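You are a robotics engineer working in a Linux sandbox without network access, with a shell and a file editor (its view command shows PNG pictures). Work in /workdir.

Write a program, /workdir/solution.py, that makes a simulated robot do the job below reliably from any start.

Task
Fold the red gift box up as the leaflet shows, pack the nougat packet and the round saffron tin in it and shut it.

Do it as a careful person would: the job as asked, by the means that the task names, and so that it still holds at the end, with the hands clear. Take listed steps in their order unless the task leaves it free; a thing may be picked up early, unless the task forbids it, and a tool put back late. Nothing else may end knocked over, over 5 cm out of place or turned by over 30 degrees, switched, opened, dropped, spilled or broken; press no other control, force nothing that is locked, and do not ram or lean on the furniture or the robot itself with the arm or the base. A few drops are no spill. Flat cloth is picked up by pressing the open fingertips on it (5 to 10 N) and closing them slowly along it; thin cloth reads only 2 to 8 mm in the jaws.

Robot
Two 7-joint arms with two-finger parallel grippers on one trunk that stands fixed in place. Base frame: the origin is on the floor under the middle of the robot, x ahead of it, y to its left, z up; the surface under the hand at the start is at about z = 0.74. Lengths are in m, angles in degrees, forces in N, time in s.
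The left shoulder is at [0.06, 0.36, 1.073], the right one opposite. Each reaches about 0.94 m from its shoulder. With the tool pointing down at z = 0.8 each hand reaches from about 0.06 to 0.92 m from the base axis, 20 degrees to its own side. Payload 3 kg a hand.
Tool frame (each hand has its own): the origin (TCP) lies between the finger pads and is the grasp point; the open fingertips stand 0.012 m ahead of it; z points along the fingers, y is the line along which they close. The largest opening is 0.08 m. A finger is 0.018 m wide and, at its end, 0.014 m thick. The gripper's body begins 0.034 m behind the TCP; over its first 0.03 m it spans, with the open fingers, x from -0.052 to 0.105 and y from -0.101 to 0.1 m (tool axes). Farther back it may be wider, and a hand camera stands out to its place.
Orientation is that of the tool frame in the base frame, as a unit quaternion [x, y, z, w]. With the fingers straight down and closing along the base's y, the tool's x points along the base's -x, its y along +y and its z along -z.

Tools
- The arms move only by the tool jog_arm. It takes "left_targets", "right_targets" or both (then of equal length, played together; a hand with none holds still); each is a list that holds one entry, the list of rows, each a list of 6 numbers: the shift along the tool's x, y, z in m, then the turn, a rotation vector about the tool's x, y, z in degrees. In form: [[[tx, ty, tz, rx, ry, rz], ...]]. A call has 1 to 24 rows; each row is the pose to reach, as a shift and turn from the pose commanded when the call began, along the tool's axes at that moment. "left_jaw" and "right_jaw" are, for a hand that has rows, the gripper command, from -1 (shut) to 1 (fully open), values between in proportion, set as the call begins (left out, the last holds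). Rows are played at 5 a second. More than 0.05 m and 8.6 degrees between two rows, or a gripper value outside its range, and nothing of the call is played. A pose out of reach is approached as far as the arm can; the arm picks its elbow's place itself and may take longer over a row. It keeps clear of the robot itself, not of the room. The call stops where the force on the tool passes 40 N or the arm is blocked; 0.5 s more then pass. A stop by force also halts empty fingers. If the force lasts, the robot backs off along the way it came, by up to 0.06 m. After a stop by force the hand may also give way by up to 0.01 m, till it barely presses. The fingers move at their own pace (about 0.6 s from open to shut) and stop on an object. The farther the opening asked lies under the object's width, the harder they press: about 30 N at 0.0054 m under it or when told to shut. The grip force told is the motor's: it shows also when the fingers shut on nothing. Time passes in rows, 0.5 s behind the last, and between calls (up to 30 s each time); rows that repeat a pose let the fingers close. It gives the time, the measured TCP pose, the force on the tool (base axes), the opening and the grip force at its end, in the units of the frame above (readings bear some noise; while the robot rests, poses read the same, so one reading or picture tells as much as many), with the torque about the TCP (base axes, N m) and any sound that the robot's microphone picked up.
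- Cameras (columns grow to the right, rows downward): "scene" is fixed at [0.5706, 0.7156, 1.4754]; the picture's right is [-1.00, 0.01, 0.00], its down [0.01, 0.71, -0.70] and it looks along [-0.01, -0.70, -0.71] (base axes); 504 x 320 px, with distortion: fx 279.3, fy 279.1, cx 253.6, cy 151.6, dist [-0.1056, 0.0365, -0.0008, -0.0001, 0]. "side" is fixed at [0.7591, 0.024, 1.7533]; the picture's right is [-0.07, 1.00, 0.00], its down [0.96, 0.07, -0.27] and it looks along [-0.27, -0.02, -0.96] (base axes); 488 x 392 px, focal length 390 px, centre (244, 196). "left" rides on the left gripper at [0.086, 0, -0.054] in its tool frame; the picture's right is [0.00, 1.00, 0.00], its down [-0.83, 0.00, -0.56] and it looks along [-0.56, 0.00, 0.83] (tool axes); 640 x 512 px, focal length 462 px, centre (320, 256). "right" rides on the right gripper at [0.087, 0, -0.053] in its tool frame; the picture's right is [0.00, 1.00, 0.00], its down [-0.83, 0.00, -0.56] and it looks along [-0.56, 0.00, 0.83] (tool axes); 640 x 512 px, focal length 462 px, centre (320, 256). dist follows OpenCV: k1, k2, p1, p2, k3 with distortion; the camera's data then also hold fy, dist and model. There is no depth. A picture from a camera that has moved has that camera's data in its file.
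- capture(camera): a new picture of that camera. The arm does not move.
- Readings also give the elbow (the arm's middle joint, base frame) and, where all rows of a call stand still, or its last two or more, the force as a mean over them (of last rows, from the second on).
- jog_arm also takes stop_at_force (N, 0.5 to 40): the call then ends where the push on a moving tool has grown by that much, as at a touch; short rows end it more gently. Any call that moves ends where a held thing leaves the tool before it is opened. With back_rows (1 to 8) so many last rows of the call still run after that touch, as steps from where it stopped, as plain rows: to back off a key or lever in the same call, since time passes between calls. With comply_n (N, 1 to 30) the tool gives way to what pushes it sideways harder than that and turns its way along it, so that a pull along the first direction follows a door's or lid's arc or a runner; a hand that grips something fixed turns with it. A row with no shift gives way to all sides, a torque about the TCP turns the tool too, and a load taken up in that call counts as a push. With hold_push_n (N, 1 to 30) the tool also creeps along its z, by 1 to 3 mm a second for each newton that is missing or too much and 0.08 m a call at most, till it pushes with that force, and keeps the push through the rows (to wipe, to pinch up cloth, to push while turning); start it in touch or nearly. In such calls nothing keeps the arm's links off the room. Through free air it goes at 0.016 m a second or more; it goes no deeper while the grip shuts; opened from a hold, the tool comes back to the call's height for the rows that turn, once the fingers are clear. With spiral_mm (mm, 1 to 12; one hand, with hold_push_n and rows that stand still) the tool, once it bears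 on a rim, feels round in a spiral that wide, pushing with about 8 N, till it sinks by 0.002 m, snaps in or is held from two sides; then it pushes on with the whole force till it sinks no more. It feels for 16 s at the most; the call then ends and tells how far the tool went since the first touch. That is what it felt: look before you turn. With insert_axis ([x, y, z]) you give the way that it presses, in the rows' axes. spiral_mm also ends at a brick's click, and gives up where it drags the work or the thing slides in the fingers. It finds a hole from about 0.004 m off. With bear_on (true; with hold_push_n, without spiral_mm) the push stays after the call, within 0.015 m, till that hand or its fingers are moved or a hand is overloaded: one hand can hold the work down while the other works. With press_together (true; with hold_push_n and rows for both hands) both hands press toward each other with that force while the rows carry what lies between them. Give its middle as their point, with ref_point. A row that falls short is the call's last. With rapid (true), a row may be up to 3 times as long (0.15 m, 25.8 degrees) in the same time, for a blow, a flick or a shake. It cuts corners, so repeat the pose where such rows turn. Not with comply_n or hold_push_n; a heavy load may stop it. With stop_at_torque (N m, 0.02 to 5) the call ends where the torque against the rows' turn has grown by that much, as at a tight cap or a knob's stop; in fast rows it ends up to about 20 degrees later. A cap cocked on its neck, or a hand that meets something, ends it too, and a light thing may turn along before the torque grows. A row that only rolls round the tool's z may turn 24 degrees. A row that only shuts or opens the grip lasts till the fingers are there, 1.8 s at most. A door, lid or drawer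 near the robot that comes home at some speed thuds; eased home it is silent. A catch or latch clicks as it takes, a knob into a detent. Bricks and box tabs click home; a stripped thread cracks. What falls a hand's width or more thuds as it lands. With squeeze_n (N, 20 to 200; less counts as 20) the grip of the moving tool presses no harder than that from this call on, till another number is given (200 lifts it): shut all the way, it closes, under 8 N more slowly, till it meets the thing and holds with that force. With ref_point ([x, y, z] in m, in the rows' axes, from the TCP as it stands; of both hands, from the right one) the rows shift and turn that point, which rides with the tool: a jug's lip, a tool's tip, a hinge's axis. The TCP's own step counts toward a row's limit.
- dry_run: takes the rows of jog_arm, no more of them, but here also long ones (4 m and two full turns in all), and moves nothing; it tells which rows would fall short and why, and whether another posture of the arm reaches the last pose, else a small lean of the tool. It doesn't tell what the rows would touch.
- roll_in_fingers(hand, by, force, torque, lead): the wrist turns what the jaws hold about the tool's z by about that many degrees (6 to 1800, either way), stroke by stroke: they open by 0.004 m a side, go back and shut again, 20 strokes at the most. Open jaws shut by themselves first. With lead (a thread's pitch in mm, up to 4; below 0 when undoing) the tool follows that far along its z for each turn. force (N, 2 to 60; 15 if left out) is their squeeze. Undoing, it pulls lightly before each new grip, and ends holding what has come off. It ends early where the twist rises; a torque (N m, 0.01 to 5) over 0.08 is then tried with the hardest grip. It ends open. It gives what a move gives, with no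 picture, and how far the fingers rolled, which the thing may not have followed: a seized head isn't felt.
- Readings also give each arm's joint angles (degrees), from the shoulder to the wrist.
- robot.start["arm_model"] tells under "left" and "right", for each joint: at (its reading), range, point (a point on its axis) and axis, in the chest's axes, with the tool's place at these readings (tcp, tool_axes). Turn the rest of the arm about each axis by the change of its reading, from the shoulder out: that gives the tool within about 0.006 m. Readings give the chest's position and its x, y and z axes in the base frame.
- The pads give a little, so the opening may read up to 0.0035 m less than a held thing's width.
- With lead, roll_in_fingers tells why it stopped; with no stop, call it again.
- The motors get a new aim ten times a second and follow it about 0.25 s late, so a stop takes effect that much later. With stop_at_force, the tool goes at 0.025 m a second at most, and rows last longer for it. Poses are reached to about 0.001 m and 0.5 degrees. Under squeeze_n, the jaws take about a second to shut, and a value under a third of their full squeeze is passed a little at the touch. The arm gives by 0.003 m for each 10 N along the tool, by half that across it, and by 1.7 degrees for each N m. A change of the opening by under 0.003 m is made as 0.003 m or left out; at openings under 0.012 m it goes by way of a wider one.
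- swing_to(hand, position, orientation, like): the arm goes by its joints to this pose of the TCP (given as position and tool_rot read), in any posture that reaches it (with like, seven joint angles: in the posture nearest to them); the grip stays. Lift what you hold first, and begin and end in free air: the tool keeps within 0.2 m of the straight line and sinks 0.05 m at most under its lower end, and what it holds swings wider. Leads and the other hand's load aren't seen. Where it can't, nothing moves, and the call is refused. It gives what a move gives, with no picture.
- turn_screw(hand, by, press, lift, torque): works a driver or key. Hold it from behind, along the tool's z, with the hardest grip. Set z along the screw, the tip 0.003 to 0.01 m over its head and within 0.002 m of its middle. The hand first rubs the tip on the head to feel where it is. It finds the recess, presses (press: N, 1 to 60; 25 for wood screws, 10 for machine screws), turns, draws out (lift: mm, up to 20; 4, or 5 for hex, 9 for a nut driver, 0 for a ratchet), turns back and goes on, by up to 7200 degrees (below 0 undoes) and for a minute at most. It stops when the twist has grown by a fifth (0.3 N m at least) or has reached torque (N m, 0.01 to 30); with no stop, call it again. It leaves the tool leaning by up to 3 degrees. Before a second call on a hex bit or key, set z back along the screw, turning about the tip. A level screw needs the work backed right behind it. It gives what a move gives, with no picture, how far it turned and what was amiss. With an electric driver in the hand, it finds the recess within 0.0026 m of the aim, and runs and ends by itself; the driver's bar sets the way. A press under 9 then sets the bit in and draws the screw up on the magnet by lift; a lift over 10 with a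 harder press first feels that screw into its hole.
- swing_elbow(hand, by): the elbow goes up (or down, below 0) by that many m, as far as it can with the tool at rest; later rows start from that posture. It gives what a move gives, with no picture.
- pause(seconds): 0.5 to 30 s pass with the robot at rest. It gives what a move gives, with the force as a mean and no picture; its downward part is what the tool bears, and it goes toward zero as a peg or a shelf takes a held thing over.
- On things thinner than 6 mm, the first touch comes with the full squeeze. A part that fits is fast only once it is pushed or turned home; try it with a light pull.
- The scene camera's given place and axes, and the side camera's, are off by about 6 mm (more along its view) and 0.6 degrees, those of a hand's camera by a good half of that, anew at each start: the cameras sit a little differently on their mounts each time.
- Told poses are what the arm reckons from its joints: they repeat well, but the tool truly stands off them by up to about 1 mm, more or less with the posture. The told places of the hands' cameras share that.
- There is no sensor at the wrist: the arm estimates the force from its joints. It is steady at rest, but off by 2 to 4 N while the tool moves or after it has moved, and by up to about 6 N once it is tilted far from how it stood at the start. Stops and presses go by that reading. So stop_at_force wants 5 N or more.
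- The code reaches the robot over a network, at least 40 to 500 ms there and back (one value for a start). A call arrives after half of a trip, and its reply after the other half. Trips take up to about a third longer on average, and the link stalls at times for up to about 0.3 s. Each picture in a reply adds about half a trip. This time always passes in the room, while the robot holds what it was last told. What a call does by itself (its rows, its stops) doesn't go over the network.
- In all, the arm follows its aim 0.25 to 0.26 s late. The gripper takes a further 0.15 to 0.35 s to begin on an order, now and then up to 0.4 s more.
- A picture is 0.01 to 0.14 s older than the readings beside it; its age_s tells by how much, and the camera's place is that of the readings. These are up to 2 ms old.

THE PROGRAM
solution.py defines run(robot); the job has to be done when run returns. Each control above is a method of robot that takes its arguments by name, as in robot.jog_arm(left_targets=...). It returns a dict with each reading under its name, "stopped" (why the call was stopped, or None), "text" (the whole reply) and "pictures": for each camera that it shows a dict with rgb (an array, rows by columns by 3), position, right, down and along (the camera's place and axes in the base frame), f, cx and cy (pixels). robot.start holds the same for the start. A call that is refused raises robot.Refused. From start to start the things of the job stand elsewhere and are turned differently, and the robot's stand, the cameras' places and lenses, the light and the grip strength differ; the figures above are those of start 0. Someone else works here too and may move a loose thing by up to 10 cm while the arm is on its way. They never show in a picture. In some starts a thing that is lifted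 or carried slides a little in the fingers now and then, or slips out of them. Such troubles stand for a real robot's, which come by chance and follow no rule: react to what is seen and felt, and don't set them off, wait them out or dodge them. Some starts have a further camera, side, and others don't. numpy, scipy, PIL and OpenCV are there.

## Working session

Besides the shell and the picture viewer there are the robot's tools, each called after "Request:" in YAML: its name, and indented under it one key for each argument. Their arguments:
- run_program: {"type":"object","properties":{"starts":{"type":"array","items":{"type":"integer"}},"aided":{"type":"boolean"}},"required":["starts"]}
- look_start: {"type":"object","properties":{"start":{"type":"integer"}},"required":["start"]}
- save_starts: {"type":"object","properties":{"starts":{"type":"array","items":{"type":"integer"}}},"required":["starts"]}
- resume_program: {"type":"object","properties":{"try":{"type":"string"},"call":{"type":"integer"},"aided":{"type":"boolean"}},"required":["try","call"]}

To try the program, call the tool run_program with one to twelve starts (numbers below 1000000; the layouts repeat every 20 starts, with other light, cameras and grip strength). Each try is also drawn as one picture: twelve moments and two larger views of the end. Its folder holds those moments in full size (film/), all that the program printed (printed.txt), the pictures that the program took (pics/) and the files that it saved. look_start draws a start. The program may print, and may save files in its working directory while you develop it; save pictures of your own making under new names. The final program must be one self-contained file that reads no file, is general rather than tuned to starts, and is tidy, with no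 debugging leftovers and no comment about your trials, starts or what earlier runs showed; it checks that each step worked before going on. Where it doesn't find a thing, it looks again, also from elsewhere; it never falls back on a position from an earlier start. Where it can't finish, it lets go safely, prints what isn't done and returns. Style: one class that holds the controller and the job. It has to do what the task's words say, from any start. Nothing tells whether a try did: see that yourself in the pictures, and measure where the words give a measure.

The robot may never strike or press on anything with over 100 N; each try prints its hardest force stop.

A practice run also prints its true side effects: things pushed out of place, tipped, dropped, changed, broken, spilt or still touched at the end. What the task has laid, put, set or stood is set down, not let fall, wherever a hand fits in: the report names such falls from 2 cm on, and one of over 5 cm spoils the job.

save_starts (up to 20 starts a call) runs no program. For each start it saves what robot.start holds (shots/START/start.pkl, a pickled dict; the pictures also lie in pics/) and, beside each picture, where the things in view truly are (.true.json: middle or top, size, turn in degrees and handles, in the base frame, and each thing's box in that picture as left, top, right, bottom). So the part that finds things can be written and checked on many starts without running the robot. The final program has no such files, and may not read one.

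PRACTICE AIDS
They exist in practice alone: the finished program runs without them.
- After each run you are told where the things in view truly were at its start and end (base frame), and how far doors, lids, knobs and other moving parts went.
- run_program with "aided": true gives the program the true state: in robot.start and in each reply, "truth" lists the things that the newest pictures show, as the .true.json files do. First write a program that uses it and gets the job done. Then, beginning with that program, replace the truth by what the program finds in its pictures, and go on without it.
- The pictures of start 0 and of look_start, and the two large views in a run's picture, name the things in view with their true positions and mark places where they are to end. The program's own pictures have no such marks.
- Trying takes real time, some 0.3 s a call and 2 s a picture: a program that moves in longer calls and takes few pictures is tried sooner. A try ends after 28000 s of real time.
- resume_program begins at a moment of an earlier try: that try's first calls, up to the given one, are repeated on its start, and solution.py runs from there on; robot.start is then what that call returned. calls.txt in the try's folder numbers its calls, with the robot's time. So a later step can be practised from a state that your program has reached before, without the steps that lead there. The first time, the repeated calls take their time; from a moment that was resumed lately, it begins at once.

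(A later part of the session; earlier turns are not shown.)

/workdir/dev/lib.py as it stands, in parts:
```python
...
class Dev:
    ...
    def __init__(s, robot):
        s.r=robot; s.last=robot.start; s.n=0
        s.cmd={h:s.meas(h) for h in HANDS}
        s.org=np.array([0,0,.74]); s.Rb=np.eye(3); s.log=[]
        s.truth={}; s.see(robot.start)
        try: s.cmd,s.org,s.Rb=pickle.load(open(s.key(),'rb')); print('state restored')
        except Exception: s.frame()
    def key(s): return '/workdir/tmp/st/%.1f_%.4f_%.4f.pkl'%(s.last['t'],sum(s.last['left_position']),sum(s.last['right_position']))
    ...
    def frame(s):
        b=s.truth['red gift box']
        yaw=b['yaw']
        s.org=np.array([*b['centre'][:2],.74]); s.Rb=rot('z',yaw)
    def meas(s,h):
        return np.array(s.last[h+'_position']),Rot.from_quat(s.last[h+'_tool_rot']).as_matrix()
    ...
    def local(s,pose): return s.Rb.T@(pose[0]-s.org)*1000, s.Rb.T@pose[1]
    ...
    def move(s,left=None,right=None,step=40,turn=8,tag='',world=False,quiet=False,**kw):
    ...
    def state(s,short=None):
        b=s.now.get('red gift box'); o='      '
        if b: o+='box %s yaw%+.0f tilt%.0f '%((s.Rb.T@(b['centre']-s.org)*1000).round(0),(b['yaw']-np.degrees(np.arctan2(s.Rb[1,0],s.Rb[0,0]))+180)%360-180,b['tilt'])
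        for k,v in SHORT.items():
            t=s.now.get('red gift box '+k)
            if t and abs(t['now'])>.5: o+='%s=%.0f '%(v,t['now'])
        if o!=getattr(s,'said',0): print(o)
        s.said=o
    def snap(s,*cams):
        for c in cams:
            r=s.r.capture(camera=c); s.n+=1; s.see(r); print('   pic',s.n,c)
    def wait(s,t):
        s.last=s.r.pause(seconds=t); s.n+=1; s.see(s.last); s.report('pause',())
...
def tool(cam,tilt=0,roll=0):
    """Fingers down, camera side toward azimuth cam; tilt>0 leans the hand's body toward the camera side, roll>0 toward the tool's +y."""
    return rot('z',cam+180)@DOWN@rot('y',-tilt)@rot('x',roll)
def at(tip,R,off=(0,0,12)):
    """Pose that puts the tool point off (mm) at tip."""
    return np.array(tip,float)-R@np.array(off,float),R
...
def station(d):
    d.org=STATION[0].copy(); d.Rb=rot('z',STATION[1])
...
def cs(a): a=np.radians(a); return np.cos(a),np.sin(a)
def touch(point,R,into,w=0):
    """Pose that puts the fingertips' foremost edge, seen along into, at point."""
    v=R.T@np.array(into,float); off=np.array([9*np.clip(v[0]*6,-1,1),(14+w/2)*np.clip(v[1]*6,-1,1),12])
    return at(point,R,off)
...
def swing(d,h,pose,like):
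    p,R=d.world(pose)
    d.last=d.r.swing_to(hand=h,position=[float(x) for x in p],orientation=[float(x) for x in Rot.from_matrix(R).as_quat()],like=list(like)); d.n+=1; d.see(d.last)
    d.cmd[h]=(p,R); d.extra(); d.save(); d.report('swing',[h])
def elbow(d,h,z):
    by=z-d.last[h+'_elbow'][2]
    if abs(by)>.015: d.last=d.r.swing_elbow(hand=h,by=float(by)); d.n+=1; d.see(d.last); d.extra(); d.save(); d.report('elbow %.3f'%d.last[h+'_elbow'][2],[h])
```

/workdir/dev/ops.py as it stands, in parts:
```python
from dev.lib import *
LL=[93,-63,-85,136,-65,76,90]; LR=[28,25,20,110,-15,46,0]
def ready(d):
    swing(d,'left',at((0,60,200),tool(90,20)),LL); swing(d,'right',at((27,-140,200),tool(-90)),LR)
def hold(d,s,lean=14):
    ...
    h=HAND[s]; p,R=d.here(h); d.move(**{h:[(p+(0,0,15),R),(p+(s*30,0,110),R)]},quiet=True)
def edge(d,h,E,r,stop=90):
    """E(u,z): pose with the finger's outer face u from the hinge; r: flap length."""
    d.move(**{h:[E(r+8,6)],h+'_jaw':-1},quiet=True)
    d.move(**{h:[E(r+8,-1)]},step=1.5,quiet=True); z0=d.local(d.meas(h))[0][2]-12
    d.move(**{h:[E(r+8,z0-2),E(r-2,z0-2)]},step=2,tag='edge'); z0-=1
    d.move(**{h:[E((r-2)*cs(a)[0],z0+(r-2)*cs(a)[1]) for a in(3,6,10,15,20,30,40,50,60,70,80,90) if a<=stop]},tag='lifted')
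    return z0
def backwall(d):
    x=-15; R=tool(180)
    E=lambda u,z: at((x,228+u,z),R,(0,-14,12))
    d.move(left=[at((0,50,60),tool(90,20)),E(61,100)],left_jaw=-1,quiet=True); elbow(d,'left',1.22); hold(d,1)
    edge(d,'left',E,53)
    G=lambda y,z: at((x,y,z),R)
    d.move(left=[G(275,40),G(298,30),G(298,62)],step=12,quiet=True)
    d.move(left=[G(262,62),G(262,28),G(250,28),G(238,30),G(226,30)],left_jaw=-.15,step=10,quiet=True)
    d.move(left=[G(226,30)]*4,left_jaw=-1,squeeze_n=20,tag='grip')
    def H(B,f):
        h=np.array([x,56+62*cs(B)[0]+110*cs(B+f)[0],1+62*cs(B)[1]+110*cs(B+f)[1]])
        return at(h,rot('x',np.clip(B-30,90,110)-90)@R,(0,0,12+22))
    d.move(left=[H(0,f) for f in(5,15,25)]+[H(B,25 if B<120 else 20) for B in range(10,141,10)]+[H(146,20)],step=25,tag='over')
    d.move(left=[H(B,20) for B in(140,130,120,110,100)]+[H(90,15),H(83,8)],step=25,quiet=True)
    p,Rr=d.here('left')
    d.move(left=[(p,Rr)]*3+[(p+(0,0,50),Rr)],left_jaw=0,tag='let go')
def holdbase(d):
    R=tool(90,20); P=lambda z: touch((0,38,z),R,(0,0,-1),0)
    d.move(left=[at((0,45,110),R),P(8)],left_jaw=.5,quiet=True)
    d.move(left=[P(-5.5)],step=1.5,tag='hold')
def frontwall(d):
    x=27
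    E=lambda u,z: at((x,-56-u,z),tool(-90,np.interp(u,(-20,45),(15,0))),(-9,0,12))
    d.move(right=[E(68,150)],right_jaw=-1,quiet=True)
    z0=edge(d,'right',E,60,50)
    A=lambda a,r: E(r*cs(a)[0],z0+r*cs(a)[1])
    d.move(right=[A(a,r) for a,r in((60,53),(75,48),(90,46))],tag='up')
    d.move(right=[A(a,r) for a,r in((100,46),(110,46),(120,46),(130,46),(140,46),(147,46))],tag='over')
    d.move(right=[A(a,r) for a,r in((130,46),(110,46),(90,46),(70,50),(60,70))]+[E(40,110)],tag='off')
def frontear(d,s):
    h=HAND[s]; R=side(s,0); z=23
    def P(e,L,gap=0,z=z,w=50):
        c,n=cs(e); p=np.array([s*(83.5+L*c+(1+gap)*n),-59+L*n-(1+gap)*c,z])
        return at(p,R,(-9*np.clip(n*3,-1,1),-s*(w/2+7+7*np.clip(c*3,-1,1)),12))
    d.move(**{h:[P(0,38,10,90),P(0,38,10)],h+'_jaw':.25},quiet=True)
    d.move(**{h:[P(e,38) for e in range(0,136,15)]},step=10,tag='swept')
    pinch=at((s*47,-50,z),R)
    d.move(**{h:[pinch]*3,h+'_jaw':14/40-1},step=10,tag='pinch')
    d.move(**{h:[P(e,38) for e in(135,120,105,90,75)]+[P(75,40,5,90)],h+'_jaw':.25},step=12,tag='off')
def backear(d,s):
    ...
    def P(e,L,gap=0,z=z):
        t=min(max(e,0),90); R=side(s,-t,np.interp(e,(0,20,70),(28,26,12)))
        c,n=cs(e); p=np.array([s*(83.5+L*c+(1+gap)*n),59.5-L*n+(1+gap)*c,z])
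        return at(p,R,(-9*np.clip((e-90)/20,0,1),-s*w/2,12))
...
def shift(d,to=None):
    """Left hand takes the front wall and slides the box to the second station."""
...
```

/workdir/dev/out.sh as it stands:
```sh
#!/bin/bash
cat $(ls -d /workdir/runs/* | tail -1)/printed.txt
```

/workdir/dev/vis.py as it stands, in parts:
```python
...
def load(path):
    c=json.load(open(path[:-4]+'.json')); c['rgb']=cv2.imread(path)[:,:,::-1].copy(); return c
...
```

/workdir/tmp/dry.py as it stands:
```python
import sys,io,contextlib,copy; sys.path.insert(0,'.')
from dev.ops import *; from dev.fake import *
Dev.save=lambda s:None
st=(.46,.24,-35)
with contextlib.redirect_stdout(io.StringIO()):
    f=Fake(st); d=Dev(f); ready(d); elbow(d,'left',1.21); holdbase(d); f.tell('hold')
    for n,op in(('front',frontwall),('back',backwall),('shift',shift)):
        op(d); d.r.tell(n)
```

Request:
resume_program:
  try: "028_start13"
  call: 13
  aided: true

```text
start 13: the program ran to its end; ended at 96 s after 37 calls; force stops 0; side effects: gift box is still touched; picture: runs/030_start13/film.png
truly, at the start (base frame, m): red gift box middle [0.472, 0.203, 0.741], turned -7.0 degrees; nougat packet middle [0.494, -0.176, 0.759], turned 118.0 degrees; red gift box inside top [0.473, 0.207, 0.742], turned -7.0 degrees; round saffron tin middle [0.576, -0.125, 0.758], turned 130.0 degrees; gift board middle [0.532, -0.152, 0.744], turned 122.0 degrees; red gift box back wall middle [0.483, 0.29, 0.741], turned to -0.0 degrees (shut 90.0, open 0.0); red gift box lid middle [0.494, 0.375, 0.741], turned to 0.0 degrees (shut 90.0, open 0.0); red gift box right back ear middle [0.59, 0.274, 0.741], turned to 0.0 degrees (shut 90.0, open 0.0); red gift box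 left back ear middle [0.376, 0.302, 0.741], turned to 0.0 degrees (shut 90.0, open 0.0); red gift box right lid wing middle [0.595, 0.363, 0.741], turned to 0.0 degrees (shut 90.0, open 0.0); red gift box right outer wall middle [0.588, 0.188, 0.741], turned to -0.0 degrees (shut 90.0, open 0.0); red gift box left lid wing middle [0.395, 0.389, 0.741], turned to 0.0 degrees (shut 90.0, open 0.0); red gift box right front ear middle [0.568, 0.105, 0.741], turned to -0.0 degrees (shut 90.0, open 0.0); red gift box left outer wall middle [0.356, 0.218, 0.741], turned to -0.0 degrees (shut 90.0, open 0.0); red gift box right wall top middle [0.621, 0.184, 0.741], turned to 0.0 degrees (shut 90.0, open 0.0); red gift box tuck flap middle [0.505, 0.457, 0.741], turned to -0.0 degrees (shut 90.0, open 0.0)
truly, at the end (base frame, m): red gift box middle [0.461, 0.24, 0.741], turned -35.0 degrees; nougat packet middle [0.494, -0.176, 0.759], turned 118.0 degrees; red gift box inside top [0.464, 0.243, 0.742], turned -35.0 degrees; round saffron tin middle [0.576, -0.125, 0.758], turned 130.0 degrees; red gift box back wall middle [0.512, 0.311, 0.741], turned to 0.0 degrees (shut 90.0, open 0.0); red gift box front wall middle [0.411, 0.169, 0.741], turned to -0.0 degrees (shut 90.0, open 0.0); red gift box right front ear middle [0.5, 0.108, 0.741], turned to 0.0 degrees (shut 90.0, open 0.0); red gift box left back ear middle [0.423, 0.372, 0.741], turned to 0.0 degrees (shut 90.0, open 0.0); red gift box right back ear middle [0.599, 0.247, 0.741], turned to 0.0 degrees (shut 90.0, open 0.0); red gift box left outer wall middle [0.366, 0.308, 0.741], turned to 0.0 degrees (shut 90.0, open 0.0); red gift box right outer wall middle [0.557, 0.172, 0.741], turned to 0.0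 degrees (shut 90.0, open 0.0); red gift box lid middle [0.562, 0.381, 0.741], turned to -0.0 degrees (shut 90.0, open 0.0); red gift box left front ear middle [0.324, 0.233, 0.741], turned to 0.0 degrees (shut 90.0, open 0.0); red gift box left wall top middle [0.339, 0.327, 0.741], turned to -0.0 degrees (shut 90.0, open 0.0); red gift box right wall top middle [0.584, 0.153, 0.741], turned to 0.0 degrees (shut 90.0, open 0.0); red gift box left lid wing middle [0.48, 0.44, 0.741], turned to 0.0 degrees (shut 90.0, open 0.0)
truly, parts that move: red gift box back wall turns from 90 (shut) to 0 (open) degrees: -0 at the start, -0 to -0 on the way, 0 at the end; red gift box lid turns from 90 (shut) to 0 (open) degrees: 0 at the start, 0 to 0 on the way, -0 at the end; red gift box right back ear turns from 90 (shut) to 0 (open) degrees: 0 at the start, 0 to 0 on the way, 0 at the end; red gift box left back ear turns from 90 (shut) to 0 (open) degrees: 0 at the start, 0 to 0 on the way, 0 at the end; red gift box right lid wing turns from 90 (shut) to 0 (open) degrees: 0 at the start, 0 to 0 on the way, 0 at the end; red gift box right outer wall turns from 90 (shut) to 0 (open) degrees: -0 at the start, -0 to -0 on the way, 0 at the end; red gift box left lid wing turns from 90 (shut) to 0 (open) degrees: 0 at the start, 0 to 0 on the way, 0 at the end; red gift box right front ear turns from 90 (shut) to 0 (open) degrees: -0 at the start, -0 to -0 on the way, 0 at the end
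F[ 1  0 -1] w0.0
#13 57s back | r p[  28 -136   42] e[ 1.1 -0.7  0.4] F[-1 -1  0] w0.0
      box [1. 1. 1.] yaw+1 tilt0 
side lean in
#15 60s down | r p[  28 -134   13] e[ 1.1 -0.6  1.3] F[1 0 2] w0.0
0.2642252664605351
#16 62s u64 | l p[ 0 34 16] e[ 0.3  0.4 -2. ] F[-1  0 14] w59.7 | r p[  28 -128   13] e[ 0.9 -1.  -0.3] F[0 0 0] w0.0
#17 64s u62 | l p[ 0 34 16] e[ 0.3  0.4 -2. ] F[-1  0 14] w59.7 | r p[  28 -126   14] e[ 0.7 -0.5  0.2] F[ 0  0 -1] w0.0
#18 65s u61 | l p[ 0 34 16] e[ 0.3  0.4 -2. ] F[-1  0 14] w59.7 | r p[  28 -125   14] e[ 1.2 -0.8  0.6] F[ 0 -1  0] w0.0
#19 66s u60 | l p[ 0 34 16] e[ 0.3  0.4 -2. ] F[-1  0 14] w59.7 | r p[  28 -124   14] e[ 1.5 -1.2  0.5] F[ 0 -2 -1] w0.0
#20 67s u59 | l p[ 0 34 16] e[ 0.3  0.4 -2. ] F[-1  0 14] w59.7 | r p[  28 -124   13] e[ 1.  -2.2 -0.5] F[ 1 -5  0] w0.0
#21 68s a1 | r p[  28 -124   13] e[ 1.1 -2.  -1.2] F[-1 -5 -1] w0.0
#22 70s a2 | r p[  28 -124   15] e[ 0.8 -2.  -0.4] F[ 1 -4  0] w0.0
      box [1. 1. 1.] yaw+1 tilt0 F=2 
#23 71s a4 | r p[  29 -122   18] e[ 1.7 -0.2 -0.2] F[1 0 0] w0.0
      box [1. 1. 1.] yaw+1 tilt0 F=1 
#24 72s a8 | r p[  28 -122   22] e[ 0.8 -0.5 -0.1] F[ 1 -1 -2] w0.0
#25 76s back | r p[  28 -134   43] e[ 1.  -0.7 -0.1] F[ 0  0 -1] w0.0
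      box [1. 1. 1.] yaw+1 tilt0 
outer
#27 81s down | r p[  28 -140   12] e[ 1.4 -0.4  1.1] F[ 0 -4  3] w0.0
0.09999999999999787
#28 83s u64 | l p[ 1 34 16] e[ 0.4  0.4 -2. ] F[-1  0 14] w59.7 | r p[  28 -135   12] e[ 1.4 -0.6 -0.1] F[ 0 -1 -1] w0.0
#29 84s u62 | l p[ 1 34 16] e[ 0.4  0.4 -2. ] F[-1  0 14] w59.7 | r p[  28 -132   12] e[ 1.1 -0.4  0. ] F[ 0 -2  0] w0.0
#30 85s u61 | l p[ 1 34 16] e[ 0.5  0.5 -2. ] F[-1  0 14] w59.7 | r p[  29 -132   12] e[ 1.5 -0.7  0. ] F[ 0 -2  0] w0.0
#31 86s u60 | l p[ 1 34 16] e[ 0.5  0.5 -2. ] F[-1  0 14] w59.7 | r p[  28 -131   12] e[ 0.6 -0.7  0.1] F[ 0 -1  0] w0.0
#32 88s u59 | l p[ 1 34 16] e[ 0.5  0.5 -2. ] F[ 0  0 14] w59.7 | r p[  28 -130   13] e[ 0.8 -1.3  0.2] F[-1 -3  0] w0.0
#33 89s a1 | r p[  28 -130   13] e[ 0.8 -1.2 -0. ] F[-1 -4 -1] w0.0
      box [1. 1. 1.] yaw+1 tilt0 F=1 
#34 90s a2 | r p[  28 -130   14] e[ 1.  -1.1 -0.2] F[-1 -4 -1] w0.0
      box [1. 1. 1.] yaw+1 tilt0 F=2 
#35 91s a4 | r p[  28 -130   16] e[ 0.8 -1.1 -0.4] F[-1 -4 -1] w0.0
      box [1. 1. 1.] yaw+1 tilt0 F=3 
#36 92s a8 | r p[  28 -130   20] e[ 1.1 -1.1 -0.2] F[-1 -3 -2] w0.0
      box [1. 1. 1.] yaw+1 tilt0 F=7 
#37 96s back | r p[  28 -141   42] e[ 0.8 -0.7 -0.1] F[ 1  0 -1] w0.0
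      box [1. 1. 1.] yaw+1 tilt0
```

```bash
cd /workdir; python3 - <<'E'
s=open('dev/lib.py').read()
s=s.replace("""        try: s.cmd,s.org,s.Rb=pickle.load(open(s.key(),'rb')); print('state restored')
        except Exception: s.frame()""","""        import glob,os
        k=lambda f: np.array([float(x) for x in f.split('/')[-1][:-4].split('_')])
        fs=sorted([f for f in glob.glob('/workdir/tmp/st/*.pkl') if (abs(k(f)-k(s.key()))<(.25,.002,.002)).all()],key=os.path.getmtime)
        if fs and s.last['t']>0: s.cmd,s.org,s.Rb=pickle.load(open(fs[-1],'rb')); print('state restored')
        else: s.frame(); print('frame from truth')""")
s=s.replace("off=np.array([9*np.clip(v[0]*6,-1,1),","off=np.array([10.5*np.clip(v[0]*6,-1,1),")
s+='''def force(d,h): return d.Rb.T@d.last[h+'_force']
'''
open('dev/lib.py','w').write(s)
s=open('dev/ops.py').read()
a=s.index('def edge'); b=s.index('def backwall')
s=s[:a]+'''def edge(d,h,E,r,stop=90):
    """E(u,z): pose with the finger's outer face u from the hinge; r: flap length."""
    d.move(**{h:[E(r+7,5)],h+'_jaw':-1},quiet=True)
    d.move(**{h:[E(r+7,-1.5)]},step=1.5,quiet=True); z0=d.local(d.meas(h))[0][2]-E(r,0)[0][2]+.3
    d.move(**{h:[E(r+7,z0),E(r+4,z0)]},step=2,quiet=True); out=E(r+1,0)[0]-E(r,0)[0]; f0=force(d,h)@out; o=''
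    for u in np.arange(r+3,r-8,-1):
        d.move(**{h:[E(u,z0)]},quiet=True); f=force(d,h)@out-f0; o+=' %d:%.1f'%(u,f)
        if f>2.5: break
    print('edge z0 %.1f f0 %.1f'%(z0,f0),o)
    A=lambda a: E(u*cs(a)[0],z0+u*cs(a)[1])
    d.move(**{h:[A(a) for a in(1,2,4,7,10)]},tag='clings')
    d.move(**{h:[A(a) for a in(15,20,30,40,50,60,70,80,90) if a<=stop]},tag='lifted')
    return z0,u
'''+s[b:]
a=s.index('def frontwall'); b=s.index('def frontear')
s=s[:a]+'''def frontwall(d):
    x=27
    E=lambda u,z: at((x,-56-u,z),tool(0),(0,-14,12))
    d.move(right=[E(68,150)],right_jaw=-1,quiet=True)
    z0,u=edge(d,'right',E,60,50)
    def A(a,r,t=1,z=0): return touch((x,-57-r*cs(a)[0],1+r*cs(a)[1]+z),tool(-90*t,np.interp(a,(70,130),(0,15))),(0,1,0))
    d.move(right=[A(55,53,0),A(60,48,0)]+[A(60+i,46,i/9) for i in range(1,10)],tag='turned')
    d.move(right=[A(a,46) for a in(80,90,100,110,120,130,140,146)],tag='over')
    d.move(right=[A(a,r) for a,r in((130,46),(110,46),(90,46),(70,50),(60,70))]+[A(60,70,1,50)],tag='off')
'''+s[b:]
s=s.replace("swing(d,'right',at((27,-140,200),tool(-90)),LR)","swing(d,'right',at((27,-140,200),tool(0)),LR)").replace("LR=[28,25,20,110,-15,46,0]","LR=[28,25,20,110,-15,46,-85]")
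s=s.replace("d.move(left=[P(-5.5)],step=1.5,tag='hold')","d.move(left=[P(-3.5)],step=1.5,tag='hold')")
open('dev/ops.py','w').write(s)
E
python3 tmp/dry.py
cat > solution.py <<'E'
import sys; sys.path.insert(0,'/workdir')
from dev.ops import *
def run(robot):
    d=Dev(robot); station(d); ready(d); d.snap('side'); holdbase(d); frontwall(d); backwall(d); d.snap('scene'); elbow(d,'left',1.21); shift(d); d.snap('scene','side')
E
```

```text
hold           t14 sigma 0.122 margin 27 gap 77 low 141 [ 108  -72 -115  136  -72   53  -77] [ 29  15  26 119  -9  48 -85] [0.23, 0.63, 1.14] [0.18, -0.25, 1.36]
front          t42 sigma 0.097 margin 49 gap 12 low 155 [ 108  -72 -115  136  -72   53  -77] [ 53  28   1 112  -1  40   0] [0.23, 0.63, 1.14] [0.19, -0.18, 1.31]
back           t92 sigma 0.057 margin 19 gap 22 low 152 [ 83 -47 -71 143 -49  66  10] [  27   64   20   69   -6   53 -104] [0.11, 0.58, 1.31] [0.33, -0.19, 1.14]
shift          t108 sigma 0.074 margin 18 gap 39 low 144 [ 98 -37 -98 151 -63  42 -22] [ 29  52  15  94   3  29 -70] [0.17, 0.55, 1.32] [0.31, -0.2, 1.2]
```

Request:
resume_program:
  try: "026_start13"
  call: 8
  aided: true

```text
start 13: the program ran to its end; ended at 146 s after 57 calls; force stops 0; side effects: gift box right inner is still touched; picture: runs/031_start13/film.png
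truly, at the start (base frame, m): red gift box middle [0.472, 0.203, 0.741], turned -7.0 degrees; nougat packet middle [0.494, -0.176, 0.759], turned 118.0 degrees; red gift box inside top [0.473, 0.207, 0.742], turned -7.0 degrees; round saffron tin middle [0.576, -0.125, 0.758], turned 130.0 degrees; gift board middle [0.532, -0.152, 0.744], turned 122.0 degrees; red gift box back wall middle [0.483, 0.29, 0.741], turned to -0.0 degrees (shut 90.0, open 0.0); red gift box lid middle [0.494, 0.375, 0.741], turned to 0.0 degrees (shut 90.0, open 0.0); red gift box right back ear middle [0.59, 0.274, 0.741], turned to 0.0 degrees (shut 90.0, open 0.0); red gift box left back ear middle [0.376, 0.302, 0.741], turned to 0.0 degrees (shut 90.0, open 0.0); red gift box right lid wing middle [0.595, 0.363, 0.741], turned to 0.0 degrees (shut 90.0, open 0.0); red gift box right outer wall middle [0.588, 0.188, 0.741], turned to -0.0 degrees (shut 90.0, open 0.0); red gift box left lid wing middle [0.395, 0.389, 0.741], turned to 0.0 degrees (shut 90.0, open 0.0); red gift box right front ear middle [0.568, 0.105, 0.741], turned to -0.0 degrees (shut 90.0, open 0.0); red gift box left outer wall middle [0.356, 0.218, 0.741], turned to -0.0 degrees (shut 90.0, open 0.0); red gift box right wall top middle [0.621, 0.184, 0.741], turned to 0.0 degrees (shut 90.0, open 0.0); red gift box tuck flap middle [0.505, 0.457, 0.741], turned to -0.0 degrees (shut 90.0, open 0.0)
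truly, at the end (base frame, m): red gift box middle [0.52, 0.28, 0.741], turned -74.0 degrees; nougat packet middle [0.494, -0.176, 0.759], turned 118.0 degrees; red gift box inside top [0.523, 0.281, 0.742], turned -74.0 degrees; round saffron tin middle [0.576, -0.125, 0.758], turned 130.0 degrees; red gift box right wall top middle [0.561, 0.135, 0.741], turned to -0.2 degrees (shut 90.0, open 0.0); red gift box right inner wall middle [0.569, 0.104, 0.741], turned to 0.3 degrees (shut 90.0, open 0.0); red gift box right outer wall middle [0.551, 0.167, 0.741], turned to -0.0 degrees (shut 90.0, open 0.0); red gift box right front ear middle [0.485, 0.158, 0.769], turned to -1.1 degrees (shut 90.0, open 0.0); red gift box front wall middle [0.456, 0.262, 0.77], turned to 70.7 degrees (shut 90.0, open 0.0); red gift box right back ear middle [0.631, 0.199, 0.741], turned to 0.2 degrees (shut 90.0, open 0.0); red gift box left front ear middle [0.426, 0.366, 0.769], turned to -1.2 degrees (shut 90.0, open 0.0); red gift box left outer wall middle [0.488, 0.392, 0.741], turned to 0.1 degrees (shut 90.0, open 0.0); red gift box left wall top middle [0.479, 0.424, 0.741], turned to -0.0 degrees (shut 90.0, open 0.0); red gift box back wall middle [0.603, 0.303, 0.741], turned to -0.0 degrees (shut 90.0, open 0.0); red gift box right lid wing middle [0.715, 0.23, 0.741], turned to 0.1 degrees (shut 90.0, open 0.0); red gift box left inner wall middle [0.47, 0.456, 0.741], turned to -0.0 degrees (shut 90.0, open 0.0)
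truly, parts that move: red gift box back wall turns from 90 (shut) to 0 (open) degrees: -0 at the start, -0 to -0 on the way, -0 at the end; red gift box lid turns from 90 (shut) to 0 (open) degrees: 0 at the start, 0 to 0 on the way, 0 at the end; red gift box right back ear turns from 90 (shut) to 0 (open) degrees: 0 at the start, 0 to 0.2 on the way, 0.2 at the end; red gift box left back ear turns from 90 (shut) to 0 (open) degrees: 0 at the start, 0 to 0.1 on the way, 0.1 at the end; red gift box right lid wing turns from 90 (shut) to 0 (open) degrees: 0 at the start, 0 to 0.1 on the way, 0.1 at the end; red gift box right outer wall turns from 90 (shut) to 0 (open) degrees: -0 at the start, -0 to 0.2 on the way, -0 at the end; red gift box left lid wing turns from 90 (shut) to 0 (open) degrees: 0 at the start, 0 to 0 on the way, 0 at the end; red gift box right front ear turns from 90 (shut) to 0 (open) degrees: -0 at the start, -1.3 to -0 on the way, -1.1 at the end
frame from truth
#1 27s swing | l p[  0  64 211] e[ 0.1 -0.6  0.1] F[ 2  0 -1] w0.0
      box [0. 0. 1.] yaw-1 tilt0 
#2 29s swing | r p[  27 -140  212] e[ 0.2  0.1 -0.2] F[1 0 0] w0.0
   pic 3 side
#5 35s hold | l p[ 0 32 17] e[-0.2  0.2  5.2] F[-3 -1 12] w59.4
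edge z0 0.3 f0 -0.4  63:0.4 62:0.8 61:1.7 60:4.3
#14 49s clings | r p[  27 -130   22] e[ 0.1 -1.1 -0.8] F[ 1 -2 -1] w0.0
      box [1. 1. 1.] yaw-1 tilt0 F=8 
#15 51s lifted | r p[  28 -109   60] e[ 0.6 -0.9  1.3] F[ 2 -4  1] w0.0
      box [1. 1. 1.] yaw+0 tilt0 F=49 
#16 56s turned | r p[ 27 -84  56] e[-0.3 -0.2  0.2] F[ 0 -2 -2] w0.0
      box [1. 7. 1.] yaw+0 tilt0 F=67 
#17 58s over | r p[ 27 -32  37] e[-0.2 -0.   1.9] F[ 1 -2  3] w0.0
      box [1. 7. 1.] yaw+0 tilt0 F=138 LFe=-1 RFe=-1 
#18 60s off | r p[  27 -103  124] e[-0.2 -0.4  0.2] F[2 0 0] w0.0
      box [1. 7. 1.] yaw+0 tilt0 F=71 LFe=-1 RFe=-1 
#20 66s elbow 1.212 | l p[-15 303 112] e[0.3 0.2 0.3] F[ 0 -1 -1] w0.0
#22 72s hold | r p[165   1  15] e[0.3 0.6 6.5] F[ 1 -4 12] w59.7
      box [1. 7. 1.] yaw+0 tilt0 F=71 RFe=-1 
edge z0 2.1 f0 0.8  56:0.2 55:-0.3 54:-0.5 53:-0.4 52:-0.8 51:-1.0 50:-0.4 49:-0.2 48:1.6 47:2.1 46:2.0
#37 93s clings | l p[-15 287  21] e[-0.3  0.  -0.6] F[ 0  1 -1] w0.0
#38 96s lifted | l p[-16 242  60] e[-0.7 -0.4 -0.4] F[ 1  0 -1] w0.0
#41 106s grip | l p[-15 225  42] e[-0.4 -0.7 -0.2] F[0 1 0] w0.0
#43 115s over | l p[ -15 -113   94] e[-0.   1.  -0.1] F[0 1 0] w0.0
      box [1. 7. 1.] yaw+0 tilt0 F=71 LFe=-1 RFe=-1 
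#45 121s let go | l p[-15  62 257] e[0.  0.5 0.8] F[ 1  0 -2] w40.0
   pic 46 scene
#47 124s elbow 1.220 | l p[-15  62 257] e[0.1 0.7 0.3] F[ 2  0 -1] w40.0
#50 132s grip | l p[-30 -56  53] e[-0.1  0.9  0.9] F[2 1 1] w2.0
      box [ 1. -0.  1.] yaw+0 tilt0 F=90 LFe=-1 RFe=-1 
#52 137s shifted | l p[-31 -57  53] e[-0.8  0.3  0.6] F[-1  0  3] w2.0 | r p[195   0 119] e[ 0.5 -0.3  0.3] F[ 1  1 -1] w59.4
      box [0. 0. 1.] yaw+1 tilt0 F=90 LFe=-1 RFe=-1 
#54 142s hold | r p[165   1  16] e[0.  0.6 6.9] F[ 2 -3 13] w59.7
#55 145s let go | l p[-30 -60 112] e[-0.2 -0.2  0.1] F[1 1 0] w40.0
      box [0. 0. 1.] yaw+1 tilt0 F=71 LFe=-1 RFe=-1 
   pic 56 scene
   pic 57 side
```

```bash
cd /workdir; python3 - <<'E'
s=open('dev/ops.py').read()
s=s.replace("z0,u=edge(d,'right',E,60,50)","z0,u=edge(d,'right',E,60,80)")
s=s.replace("d.move(right=[A(55,53,0),A(60,48,0)]+[A(60+i,46,i/9) for i in range(1,10)],tag='turned')\n    d.move(right=[A(a,46) for a in(80,90,100,","d.move(right=[A(76,54,0),A(72,46,0)]+[A(72,46,i/9) for i in range(1,10)],tag='turned')\n    d.move(right=[A(a,46) for a in(80,90,100,")
s=s.replace("E(r+7,5)","E(r+10,5)").replace("E(r+7,-1.5)","E(r+10,-1.5)").replace("[E(r+7,z0),E(r+4,z0)]","[E(r+10,z0),E(r+4,z0)]")
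open('dev/ops.py','w').write(s)
E
cat > solution.py <<'E'
import sys; sys.path.insert(0,'/workdir')
from dev.ops import *
def run(robot):
    d=Dev(robot); frontwall(d); backwall(d); d.snap('scene'); elbow(d,'left',1.21); shift(d); d.snap('scene','side')
    elbow(d,'left',1.21); frontear(d,-1); elbow(d,'left',1.21); backear(d,-1); d.snap('scene','side')
E
```

```text
(no output)
```

Request:
resume_program:
  try: "031_start13"
  call: 13
  aided: true

```text
start 13: the program ran to its end; ended at 167 s after 56 calls; force stops 0; side effects: gift box right front ear is still touched; gift box right inner is still touched; picture: runs/032_start13/film.png
truly, at the start (base frame, m): red gift box middle [0.472, 0.203, 0.741], turned -7.0 degrees; nougat packet middle [0.494, -0.176, 0.759], turned 118.0 degrees; red gift box inside top [0.473, 0.207, 0.742], turned -7.0 degrees; round saffron tin middle [0.576, -0.125, 0.758], turned 130.0 degrees; gift board middle [0.532, -0.152, 0.744], turned 122.0 degrees; red gift box back wall middle [0.483, 0.29, 0.741], turned to -0.0 degrees (shut 90.0, open 0.0); red gift box lid middle [0.494, 0.375, 0.741], turned to 0.0 degrees (shut 90.0, open 0.0); red gift box right back ear middle [0.59, 0.274, 0.741], turned to 0.0 degrees (shut 90.0, open 0.0); red gift box left back ear middle [0.376, 0.302, 0.741], turned to 0.0 degrees (shut 90.0, open 0.0); red gift box right lid wing middle [0.595, 0.363, 0.741], turned to 0.0 degrees (shut 90.0, open 0.0); red gift box right outer wall middle [0.588, 0.188, 0.741], turned to -0.0 degrees (shut 90.0, open 0.0); red gift box left lid wing middle [0.395, 0.389, 0.741], turned to 0.0 degrees (shut 90.0, open 0.0); red gift box right front ear middle [0.568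, 0.105, 0.741], turned to -0.0 degrees (shut 90.0, open 0.0); red gift box left outer wall middle [0.356, 0.218, 0.741], turned to -0.0 degrees (shut 90.0, open 0.0); red gift box right wall top middle [0.621, 0.184, 0.741], turned to 0.0 degrees (shut 90.0, open 0.0); red gift box tuck flap middle [0.505, 0.457, 0.741], turned to -0.0 degrees (shut 90.0, open 0.0)
truly, at the end (base frame, m): red gift box middle [0.463, 0.24, 0.741], turned -35.0 degrees; nougat packet middle [0.494, -0.176, 0.759], turned 118.0 degrees; red gift box inside top [0.465, 0.243, 0.742], turned -35.0 degrees; round saffron tin middle [0.576, -0.125, 0.758], turned 130.0 degrees; red gift box right wall top middle [0.586, 0.154, 0.741], turned to -0.1 degrees (shut 90.0, open 0.0); red gift box right inner wall middle [0.613, 0.135, 0.741], turned to 0.1 degrees (shut 90.0, open 0.0); red gift box right outer wall middle [0.559, 0.173, 0.741], turned to -0.0 degrees (shut 90.0, open 0.0); red gift box right front ear middle [0.502, 0.108, 0.741], turned to -0.0 degrees (shut 90.0, open 0.0); red gift box back wall middle [0.513, 0.311, 0.741], turned to -0.0 degrees (shut 90.0, open 0.0); red gift box lid middle [0.562, 0.381, 0.741], turned to 0.0 degrees (shut 90.0, open 0.0); red gift box right back ear middle [0.6, 0.248, 0.741], turned to 0.0 degrees (shut 90.0, open 0.0); red gift box left lid wing middle [0.48, 0.44, 0.741], turned to 0.0 degrees (shut 90.0, open 0.0); red gift box left back ear middle [0.423, 0.372, 0.741], turned to 0.0 degrees (shut 90.0, open 0.0); red gift box front wall middle [0.413, 0.169, 0.741], turned to 0.0 degrees (shut 90.0, open 0.0); red gift box tuck flap middle [0.609, 0.448, 0.748], turned to 13.8 degrees (shut 90.0, open 0.0); red gift box right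 lid wing middle [0.645, 0.325, 0.741], turned to 0.0 degrees (shut 90.0, open 0.0)
truly, parts that move: red gift box back wall turns from 90 (shut) to 0 (open) degrees: -0 at the start, -0 to 0.7 on the way, -0 at the end; red gift box lid turns from 90 (shut) to 0 (open) degrees: 0 at the start, 0 to 2.3 on the way, 0 at the end; red gift box right back ear turns from 90 (shut) to 0 (open) degrees: 0 at the start, 0 to 0 on the way, 0 at the end; red gift box left back ear turns from 90 (shut) to 0 (open) degrees: 0 at the start, 0 to 0 on the way, 0 at the end; red gift box right lid wing turns from 90 (shut) to 0 (open) degrees: 0 at the start, 0 to 0 on the way, 0 at the end; red gift box right outer wall turns from 90 (shut) to 0 (open) degrees: -0 at the start, -0 to -0 on the way, -0 at the end; red gift box left lid wing turns from 90 (shut) to 0 (open) degrees: 0 at the start, 0 to 0 on the way, 0 at the end; red gift box right front ear turns from 90 (shut) to 0 (open) degrees: -0 at the start, -0 to -0 on the way, -0 at the end
e[-0.2 -0.3  0.3] F[ 0 -1 -2] w0.0
      box [1. 1. 1.] yaw+0 tilt0 F=9 
#9 50s lifted | r p[ 27 -82  73] e[ 0.4 -1.3  0.1] F[ 1 -5 -1] w0.0
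      box [1. 1. 1.] yaw+0 tilt0 
#10 55s turned | r p[ 27 -82  57] e[-0.2 -0.5  0.5] F[ 0  0 -1] w0.0
      box [2. 1. 1.] yaw+0 tilt0 
#11 58s over | r p[ 27 -32  36] e[-0.4  0.1  0.7] F[ 1 -3  0] w0.0
#12 60s off | r p[  27 -103  124] e[-0.2 -0.6 -0.1] F[ 1  0 -2] w0.0
#14 65s elbow 1.214 | l p[-15 303 113] e[ 0.2 -0.3  0.5] F[0 0 0] w0.0
      box [1. 1. 1.] yaw+0 tilt0 
#16 72s hold | r p[165   1  15] e[0.3 0.8 6.7] F[ 1 -4 13] w59.4
      box [1. 2. 1.] yaw+0 tilt0 
edge z0 0.8 f0 4.2  56:1.2 55:2.8
#22 82s clings | l p[-16 298  23] e[-1.4  2.3  0.3] F[-1  6 -2] w0.0
      box [2. 1. 1.] yaw+0 tilt0 B=1 lid=2 
#23 84s lifted | l p[-15 241  68] e[-0.  -0.7  0.6] F[ 1  0 -1] w0.0
      box [ 3. -0.  1.] yaw+0 tilt0 tuck=14 
#26 94s grip | l p[-15 226  42] e[-0.4 -0.2  0. ] F[0 1 0] w0.0
#28 103s over | l p[ -15 -114   94] e[-0.1 -0.2 -0. ] F[0 1 1] w0.0
      box [2. 0. 1.] yaw+0 tilt0 
#30 109s let go | l p[-15  62 257] e[0.  0.5 0.6] F[ 1  0 -2] w40.0
   pic 31 scene
#32 111s elbow 1.221 | l p[-15  62 257] e[-0.2  0.4  0.3] F[ 2  0 -2] w40.0
#35 119s grip | l p[-30 -57  52] e[-0.3 -0.3  0.5] F[ 1 -1 -1] w0.0
#37 124s shifted | l p[-31 -57  53] e[-0.7 -0.1  0.2] F[ 0  0 -1] w0.0 | r p[195   0 119] e[ 0.  -0.  -0.2] F[ 1  1 -1] w59.4
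      box [ 25. -67.   1.] yaw+40 tilt0 
#39 129s hold | r p[165   0  15] e[-0.2  0.4  6.8] F[ 3 -3 12] w59.7
#40 131s let go | l p[-31 -60 112] e[-0.9 -0.5  0.1] F[ 1  0 -3] w40.0
   pic 41 scene
   pic 42 side
#44 140s swept | l p[-67 -56  35] e[-0.2  0.   0.5] F[ 1  1 -2] w49.9
      box [ 24. -66.   1.] yaw+40 tilt0 
#45 142s pinch | l p[-47 -50  35] e[-0.4  0.2  0.2] F[ 2  1 -2] w20.0
#46 146s off | l p[-109  -59  102] e[-0.5  0.3  0. ] F[0 2 0] w49.9
#47 148s elbow 1.222 | l p[-109  -59  103] e[-0.  -0.   0.5] F[0 4 0] w49.9
#48 151s behind ear | l p[-132   43   39] e[-0.5 -0.3  0. ] F[-1  1  0] w49.9
      box [ 24. -65.   1.] yaw+40 tilt0 tuck=14 
#49 155s e90 | l p[-60  15  40] e[-0.3 -0.4  0.2] F[0 0 0] w49.9
#50 156s e150 | l p[-26  29  38] e[0.1 0.2 0.6] F[ 0  0 -1] w49.9
#51 158s e160 | l p[-23  34  39] e[-0.2 -0.2  0.7] F[ 0  1 -1] w49.9
#52 159s e170 | l p[-21  40  38] e[ 0.  -0.4  0.6] F[ 0 -1 -2] w49.9
#53 160s e180 | l p[-21  47  38] e[-0.  -0.1  0. ] F[ 0  0 -1] w49.9
#54 165s off | l p[-82   8 112] e[-0.4 -0.4  0.5] F[ 1  2 -2] w49.9
   pic 55 scene
   pic 56 side
```

```bash
cd /workdir; dev/out.sh | head -8; grep -h "front wall" -o runs/032_start13/*.txt | head -1; ls runs/032_start13
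```

```text
state restored
edge z0 0.3 f0 -0.5  63:0.4 62:0.8 61:2.8
#8 47s clings | r p[  27 -130   23] e[-0.2 -0.3  0.3] F[ 0 -1 -2] w0.0
      box [1. 1. 1.] yaw+0 tilt0 F=9 
#9 50s lifted | r p[ 27 -82  73] e[ 0.4 -1.3  0.1] F[ 1 -5 -1] w0.0
      box [1. 1. 1.] yaw+0 tilt0 
#10 55s turned | r p[ 27 -82  57] e[-0.2 -0.5  0.5] F[ 0  0 -1] w0.0
      box [2. 1. 1.] yaw+0 tilt0 
calls.txt
film
film.png
pics
printed.txt
solution.py
```

```bash
cd /workdir; python3 - <<'E'
s=open('dev/ops.py').read()
a=s.index('def edge'); b=s.index('def backwall')
s=s[:a]+'''def edge(d,h,E,r,stop=90):
    """E(u,z): pose with the finger's outer face u from the hinge; r: flap length."""
    d.move(**{h:[E(r+10,5)],h+'_jaw':-1},quiet=True)
    d.move(**{h:[E(r+10,-1.5)]},step=1.5,quiet=True); z0=d.local(d.meas(h))[0][2]-E(r,0)[0][2]+.2
    d.move(**{h:[E(r+10,z0),E(r+4,z0)]},step=2,quiet=True); out=E(r+1,0)[0]-E(r,0)[0]; f0=force(d,h)@out; o=''
    for u in np.arange(r+3,r-8,-1):
        d.move(**{h:[E(u,z0)]},quiet=True); f=force(d,h)@out-f0; o+=' %d:%.1f'%(u,f)
        if f>3: break
    print('edge z0 %.1f f0 %.1f'%(z0,f0),o); r=u+f/3; u=r-2.5
    A=lambda a: E(u*cs(a)[0],z0+u*cs(a)[1])
    d.move(**{h:[E(u+.5,z0)]+[A(a) for a in(0,2,5,9,14,20,27,35,43,51)]},tag='first')
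    d.move(**{h:[E(r+4,z0+u*cs(51)[1]-8),E(r+8,25),E(r+8,3)]},step=10,tag='off'); d.wait(2)
    B=lambda a,o: E((r-o)*cs(a)[0]+2,1+r*cs(a)[1]-9)
    d.move(**{h:[E(r+3,3)]+[B(a,1.5) for a in(12,15,20,25,30,40,50,60,70,80,90) if a<=stop]},step=12,tag='lifted')
    return z0,r
'''+s[b:]
s=s.replace("[A(76,54,0),A(72,46,0)]+","[A(72,46,0)]+")
open('dev/ops.py','w').write(s)
E
cat > solution.py <<'E'
import sys; sys.path.insert(0,'/workdir')
from dev.ops import *
def run(robot):
    d=Dev(robot); frontwall(d); backwall(d); d.snap('scene'); elbow(d,'left',1.21); shift(d); d.snap('scene','side')
E
```

```text
(no output)
```

Request:
resume_program:
  try: "031_start13"
  call: 13
  aided: true

```text
start 13: the program ran to its end; ended at 150 s after 48 calls; force stops 0; side effects: gift box right inner is still touched; picture: runs/033_start13/film.png
truly, at the start (base frame, m): red gift box middle [0.472, 0.203, 0.741], turned -7.0 degrees; nougat packet middle [0.494, -0.176, 0.759], turned 118.0 degrees; red gift box inside top [0.473, 0.207, 0.742], turned -7.0 degrees; round saffron tin middle [0.576, -0.125, 0.758], turned 130.0 degrees; gift board middle [0.532, -0.152, 0.744], turned 122.0 degrees; red gift box back wall middle [0.483, 0.29, 0.741], turned to -0.0 degrees (shut 90.0, open 0.0); red gift box lid middle [0.494, 0.375, 0.741], turned to 0.0 degrees (shut 90.0, open 0.0); red gift box right back ear middle [0.59, 0.274, 0.741], turned to 0.0 degrees (shut 90.0, open 0.0); red gift box left back ear middle [0.376, 0.302, 0.741], turned to 0.0 degrees (shut 90.0, open 0.0); red gift box right lid wing middle [0.595, 0.363, 0.741], turned to 0.0 degrees (shut 90.0, open 0.0); red gift box right outer wall middle [0.588, 0.188,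 0.741], turned to -0.0 degrees (shut 90.0, open 0.0); red gift box left lid wing middle [0.395, 0.389, 0.741], turned to 0.0 degrees (shut 90.0, open 0.0); red gift box right front ear middle [0.568, 0.105, 0.741], turned to -0.0 degrees (shut 90.0, open 0.0); red gift box left outer wall middle [0.356, 0.218, 0.741], turned to -0.0 degrees (shut 90.0, open 0.0); red gift box right wall top middle [0.621, 0.184, 0.741], turned to 0.0 degrees (shut 90.0, open 0.0); red gift box tuck flap middle [0.505, 0.457, 0.741], turned to -0.0 degrees (shut 90.0, open 0.0)
truly, at the end (base frame, m): red gift box middle [0.52, 0.277, 0.741], turned -75.0 degrees; nougat packet middle [0.494, -0.176, 0.759], turned 118.0 degrees; red gift box inside top [0.524, 0.278, 0.742], turned -75.0 degrees; round saffron tin middle [0.576, -0.125, 0.758], turned 130.0 degrees; red gift box right wall top middle [0.559, 0.132, 0.741], turned to -0.0 degrees (shut 90.0, open 0.0); red gift box right inner wall middle [0.568, 0.101, 0.741], turned to 0.3 degrees (shut 90.0, open 0.0); red gift box right outer wall middle [0.55, 0.165, 0.741], turned to -0.3 degrees (shut 90.0, open 0.0); red gift box right back ear middle [0.612, 0.191, 0.769], turned to -1.2 degrees (shut 90.0, open 0.0); red gift box right front ear middle [0.485, 0.156, 0.769], turned to -0.4 degrees (shut 90.0, open 0.0); red gift box front wall middle [0.457, 0.26, 0.77], turned to 72.4 degrees (shut 90.0, open 0.0); red gift box left front ear middle [0.429, 0.365, 0.769], turned to -0.4 degrees (shut 90.0, open 0.0); red gift box right lid wing middle [0.633, 0.204, 0.854], turned to 2.3 degrees (shut 90.0, open 0.0); red gift box left outer wall middle [0.489, 0.39, 0.741], turned to 0.1 degrees (shut 90.0, open 0.0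); red gift box back wall middle [0.584, 0.295, 0.77], turned to 69.6 degrees (shut 90.0, open 0.0); red gift box lid middle [0.608, 0.301, 0.852], turned to 6.2 degrees (shut 90.0, open 0.0); red gift box left lid wing middle [0.581, 0.399, 0.853], turned to 0.0 degrees (shut 90.0, open 0.0)
truly, parts that move: red gift box back wall turns from 90 (shut) to 0 (open) degrees: -0 at the start, -0 to 143.9 on the way, 69.6 at the end; red gift box lid turns from 90 (shut) to 0 (open) degrees: 0 at the start, 0 to 21.6 on the way, 6.2 at the end; red gift box right back ear turns from 90 (shut) to 0 (open) degrees: 0 at the start, -4.3 to 0 on the way, -1.2 at the end; red gift box left back ear turns from 90 (shut) to 0 (open) degrees: 0 at the start, -1.4 to 0 on the way, -1.4 at the end; red gift box right lid wing turns from 90 (shut) to 0 (open) degrees: 0 at the start, 0 to 2.3 on the way, 2.3 at the end; red gift box right outer wall turns from 90 (shut) to 0 (open) degrees: -0 at the start, -6.1 to 0.1 on the way, -0.3 at the end; red gift box left lid wing turns from 90 (shut) to 0 (open) degrees: 0 at the start, 0 to 0 on the way, 0 at the end; red gift box right front ear turns from 90 (shut) to 0 (open) degrees: -0 at the start, -6.5 to -0 on the way, -0.4 at the end
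.8 61:3.5
#8 48s first | r p[  27 -109   60] e[ 0.1 -1.1  1.3] F[ 1 -4  3] w0.0
      box [1. 1. 1.] yaw+0 tilt0 F=50 
#9 51s off | r p[  27 -141   14] e[-0.  -0.4 -0.5] F[ 1  0 -1] w0.0
      box [1. 1. 1.] yaw+0 tilt0 F=21 
#10 54s pause
#11 57s lifted | r p[ 28 -85  66] e[ 0.6 -2.2  0.5] F[  2 -10   3] w0.0
      box [1. 2. 1.] yaw+0 tilt0 F=75 
#12 62s turned | r p[ 27 -82  57] e[ 0.   0.2 -0.1] F[-1 -2  0] w0.0
      box [1. 2. 1.] yaw+0 tilt0 F=73 
#13 64s over | r p[ 27 -33  38] e[-0.1 -0.5  2. ] F[ 1 -5  2] w0.0
      box [1. 2. 1.] yaw+0 tilt0 F=142 LFe=-6 RFe=-6 
#14 67s off | r p[  27 -103  124] e[ 0.2 -0.   0.3] F[ 1  0 -1] w0.0
      box [1. 2. 1.] yaw+0 tilt0 F=72 
#16 72s elbow 1.224 | l p[-15 303 112] e[ 0.  -0.2 -0.1] F[1 0 0] w0.0
#18 79s hold | r p[165   1  15] e[-0.1  0.9  6.8] F[-1 -4 13] w59.7
      box [2. 3. 1.] yaw+0 tilt0 F=72 
edge z0 0.6 f0 4.4  56:1.0 55:2.0 54:2.4 53:3.5
#26 92s first | l p[-17 278  55] e[-1.7  3.   2. ] F[-4  8  3] w0.0
      box [ 3. -1.  1.] yaw+1 tilt0 F=72 tuck=48 
#27 95s off | l p[-15 304  14] e[-0.2  0.  -0.5] F[ 2 -1 -1] w0.0
      box [ 3. -0.  1.] yaw+1 tilt0 F=72 tuck=20 
#28 98s pause
#29 101s lifted | l p[-15 243  59] e[-0.3 -0.6  0.6] F[ 1  4 -1] w0.0
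      box [ 3. -1.  1.] yaw+1 tilt0 F=72 lid=1 tuck=86 
#32 112s grip | l p[-16 226  42] e[-0.6  0.   0.2] F[3 1 0] w2.0
      box [ 3. -1.  1.] yaw+1 tilt0 F=72 B=1 lid=5 tuck=84 
#34 120s over | l p[ -15 -112   95] e[0.5 1.8 0.5] F[3 6 0] w2.0
      box [ 2. -1.  3.] yaw+1 tilt2 F=67 B=144 lid=22 tuck=-54 RBe=-4 Ro=-6 Rt=2 Ri=3 
#36 126s let go | l p[-16  61 257] e[-0.6 -0.2  0.4] F[0 0 0] w40.0
      box [2. 0. 1.] yaw+0 tilt0 F=67 B=72 lid=6 RBe=-1 Rw=2 
   pic 37 scene
#38 128s elbow 1.208 | l p[-15  62 257] e[-0.3  0.2  0.3] F[0 2 1] w40.0
      box [2. 0. 1.] yaw+0 tilt0 F=67 B=71 lid=6 LBe=-1 RBe=-1 Rw=2 
#41 136s grip | l p[-30 -57  52] e[-0.   0.2  0.2] F[1 1 0] w2.0
      box [2. 0. 1.] yaw+1 tilt0 F=89 B=71 lid=6 LBe=-1 RBe=-1 Rw=2 
#43 142s shifted | l p[-30 -57  52] e[-0.4  0.4 -0.3] F[ 2  1 -2] w2.0 | r p[195   0 118] e[ 0.1  0.1 -0.4] F[ 1  1 -2] w59.4
      box [ 3. -1.  1.] yaw+0 tilt0 F=90 B=70 lid=6 LBe=-1 RBe=-1 Rw=2 
#45 146s hold | r p[164   0  15] e[-0.3  0.5  6.8] F[ 2 -3 13] w59.7
      box [ 3. -1.  2.] yaw+0 tilt0 F=90 B=70 lid=6 LBe=-1 RBe=-1 Rw=2 
#46 149s let go | l p[-31 -61 112] e[-0.5 -0.6  0.4] F[-1  1  0] w40.0
      box [ 3. -1.  1.] yaw+0 tilt0 F=72 B=70 lid=6 LBe=-1 RBe=-1 Rw=2 
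   pic 47 scene
   pic 48 side
```

```bash
cd /workdir; cat > solution.py <<'E'
import sys; sys.path.insert(0,'/workdir')
from dev.ops import *
def run(robot):
    d=Dev(robot); d.snap('side'); d.state(); x=27
    def A(a,r,t=1,z=0): return touch((x,-57-r*cs(a)[0],1+r*cs(a)[1]+z),tool(-90*t,np.interp(a,(70,130),(0,15))),(0,1,0))
    for a in(149,152,155,158,161,164,167,170):
        d.move(right=[A(a,46)],tag='a%d'%a)
        if np.linalg.norm(force(d,'right'))>22: break
    d.move(right=[A(a,r) for a,r in((150,46),(130,46),(110,46),(100,46),(90,46),(85,46),(80,46),(75,46),(70,50),(60,70))]+[A(60,70,1,50)],tag='off')
    d.wait(10)
E
```

```text
(no output)
```

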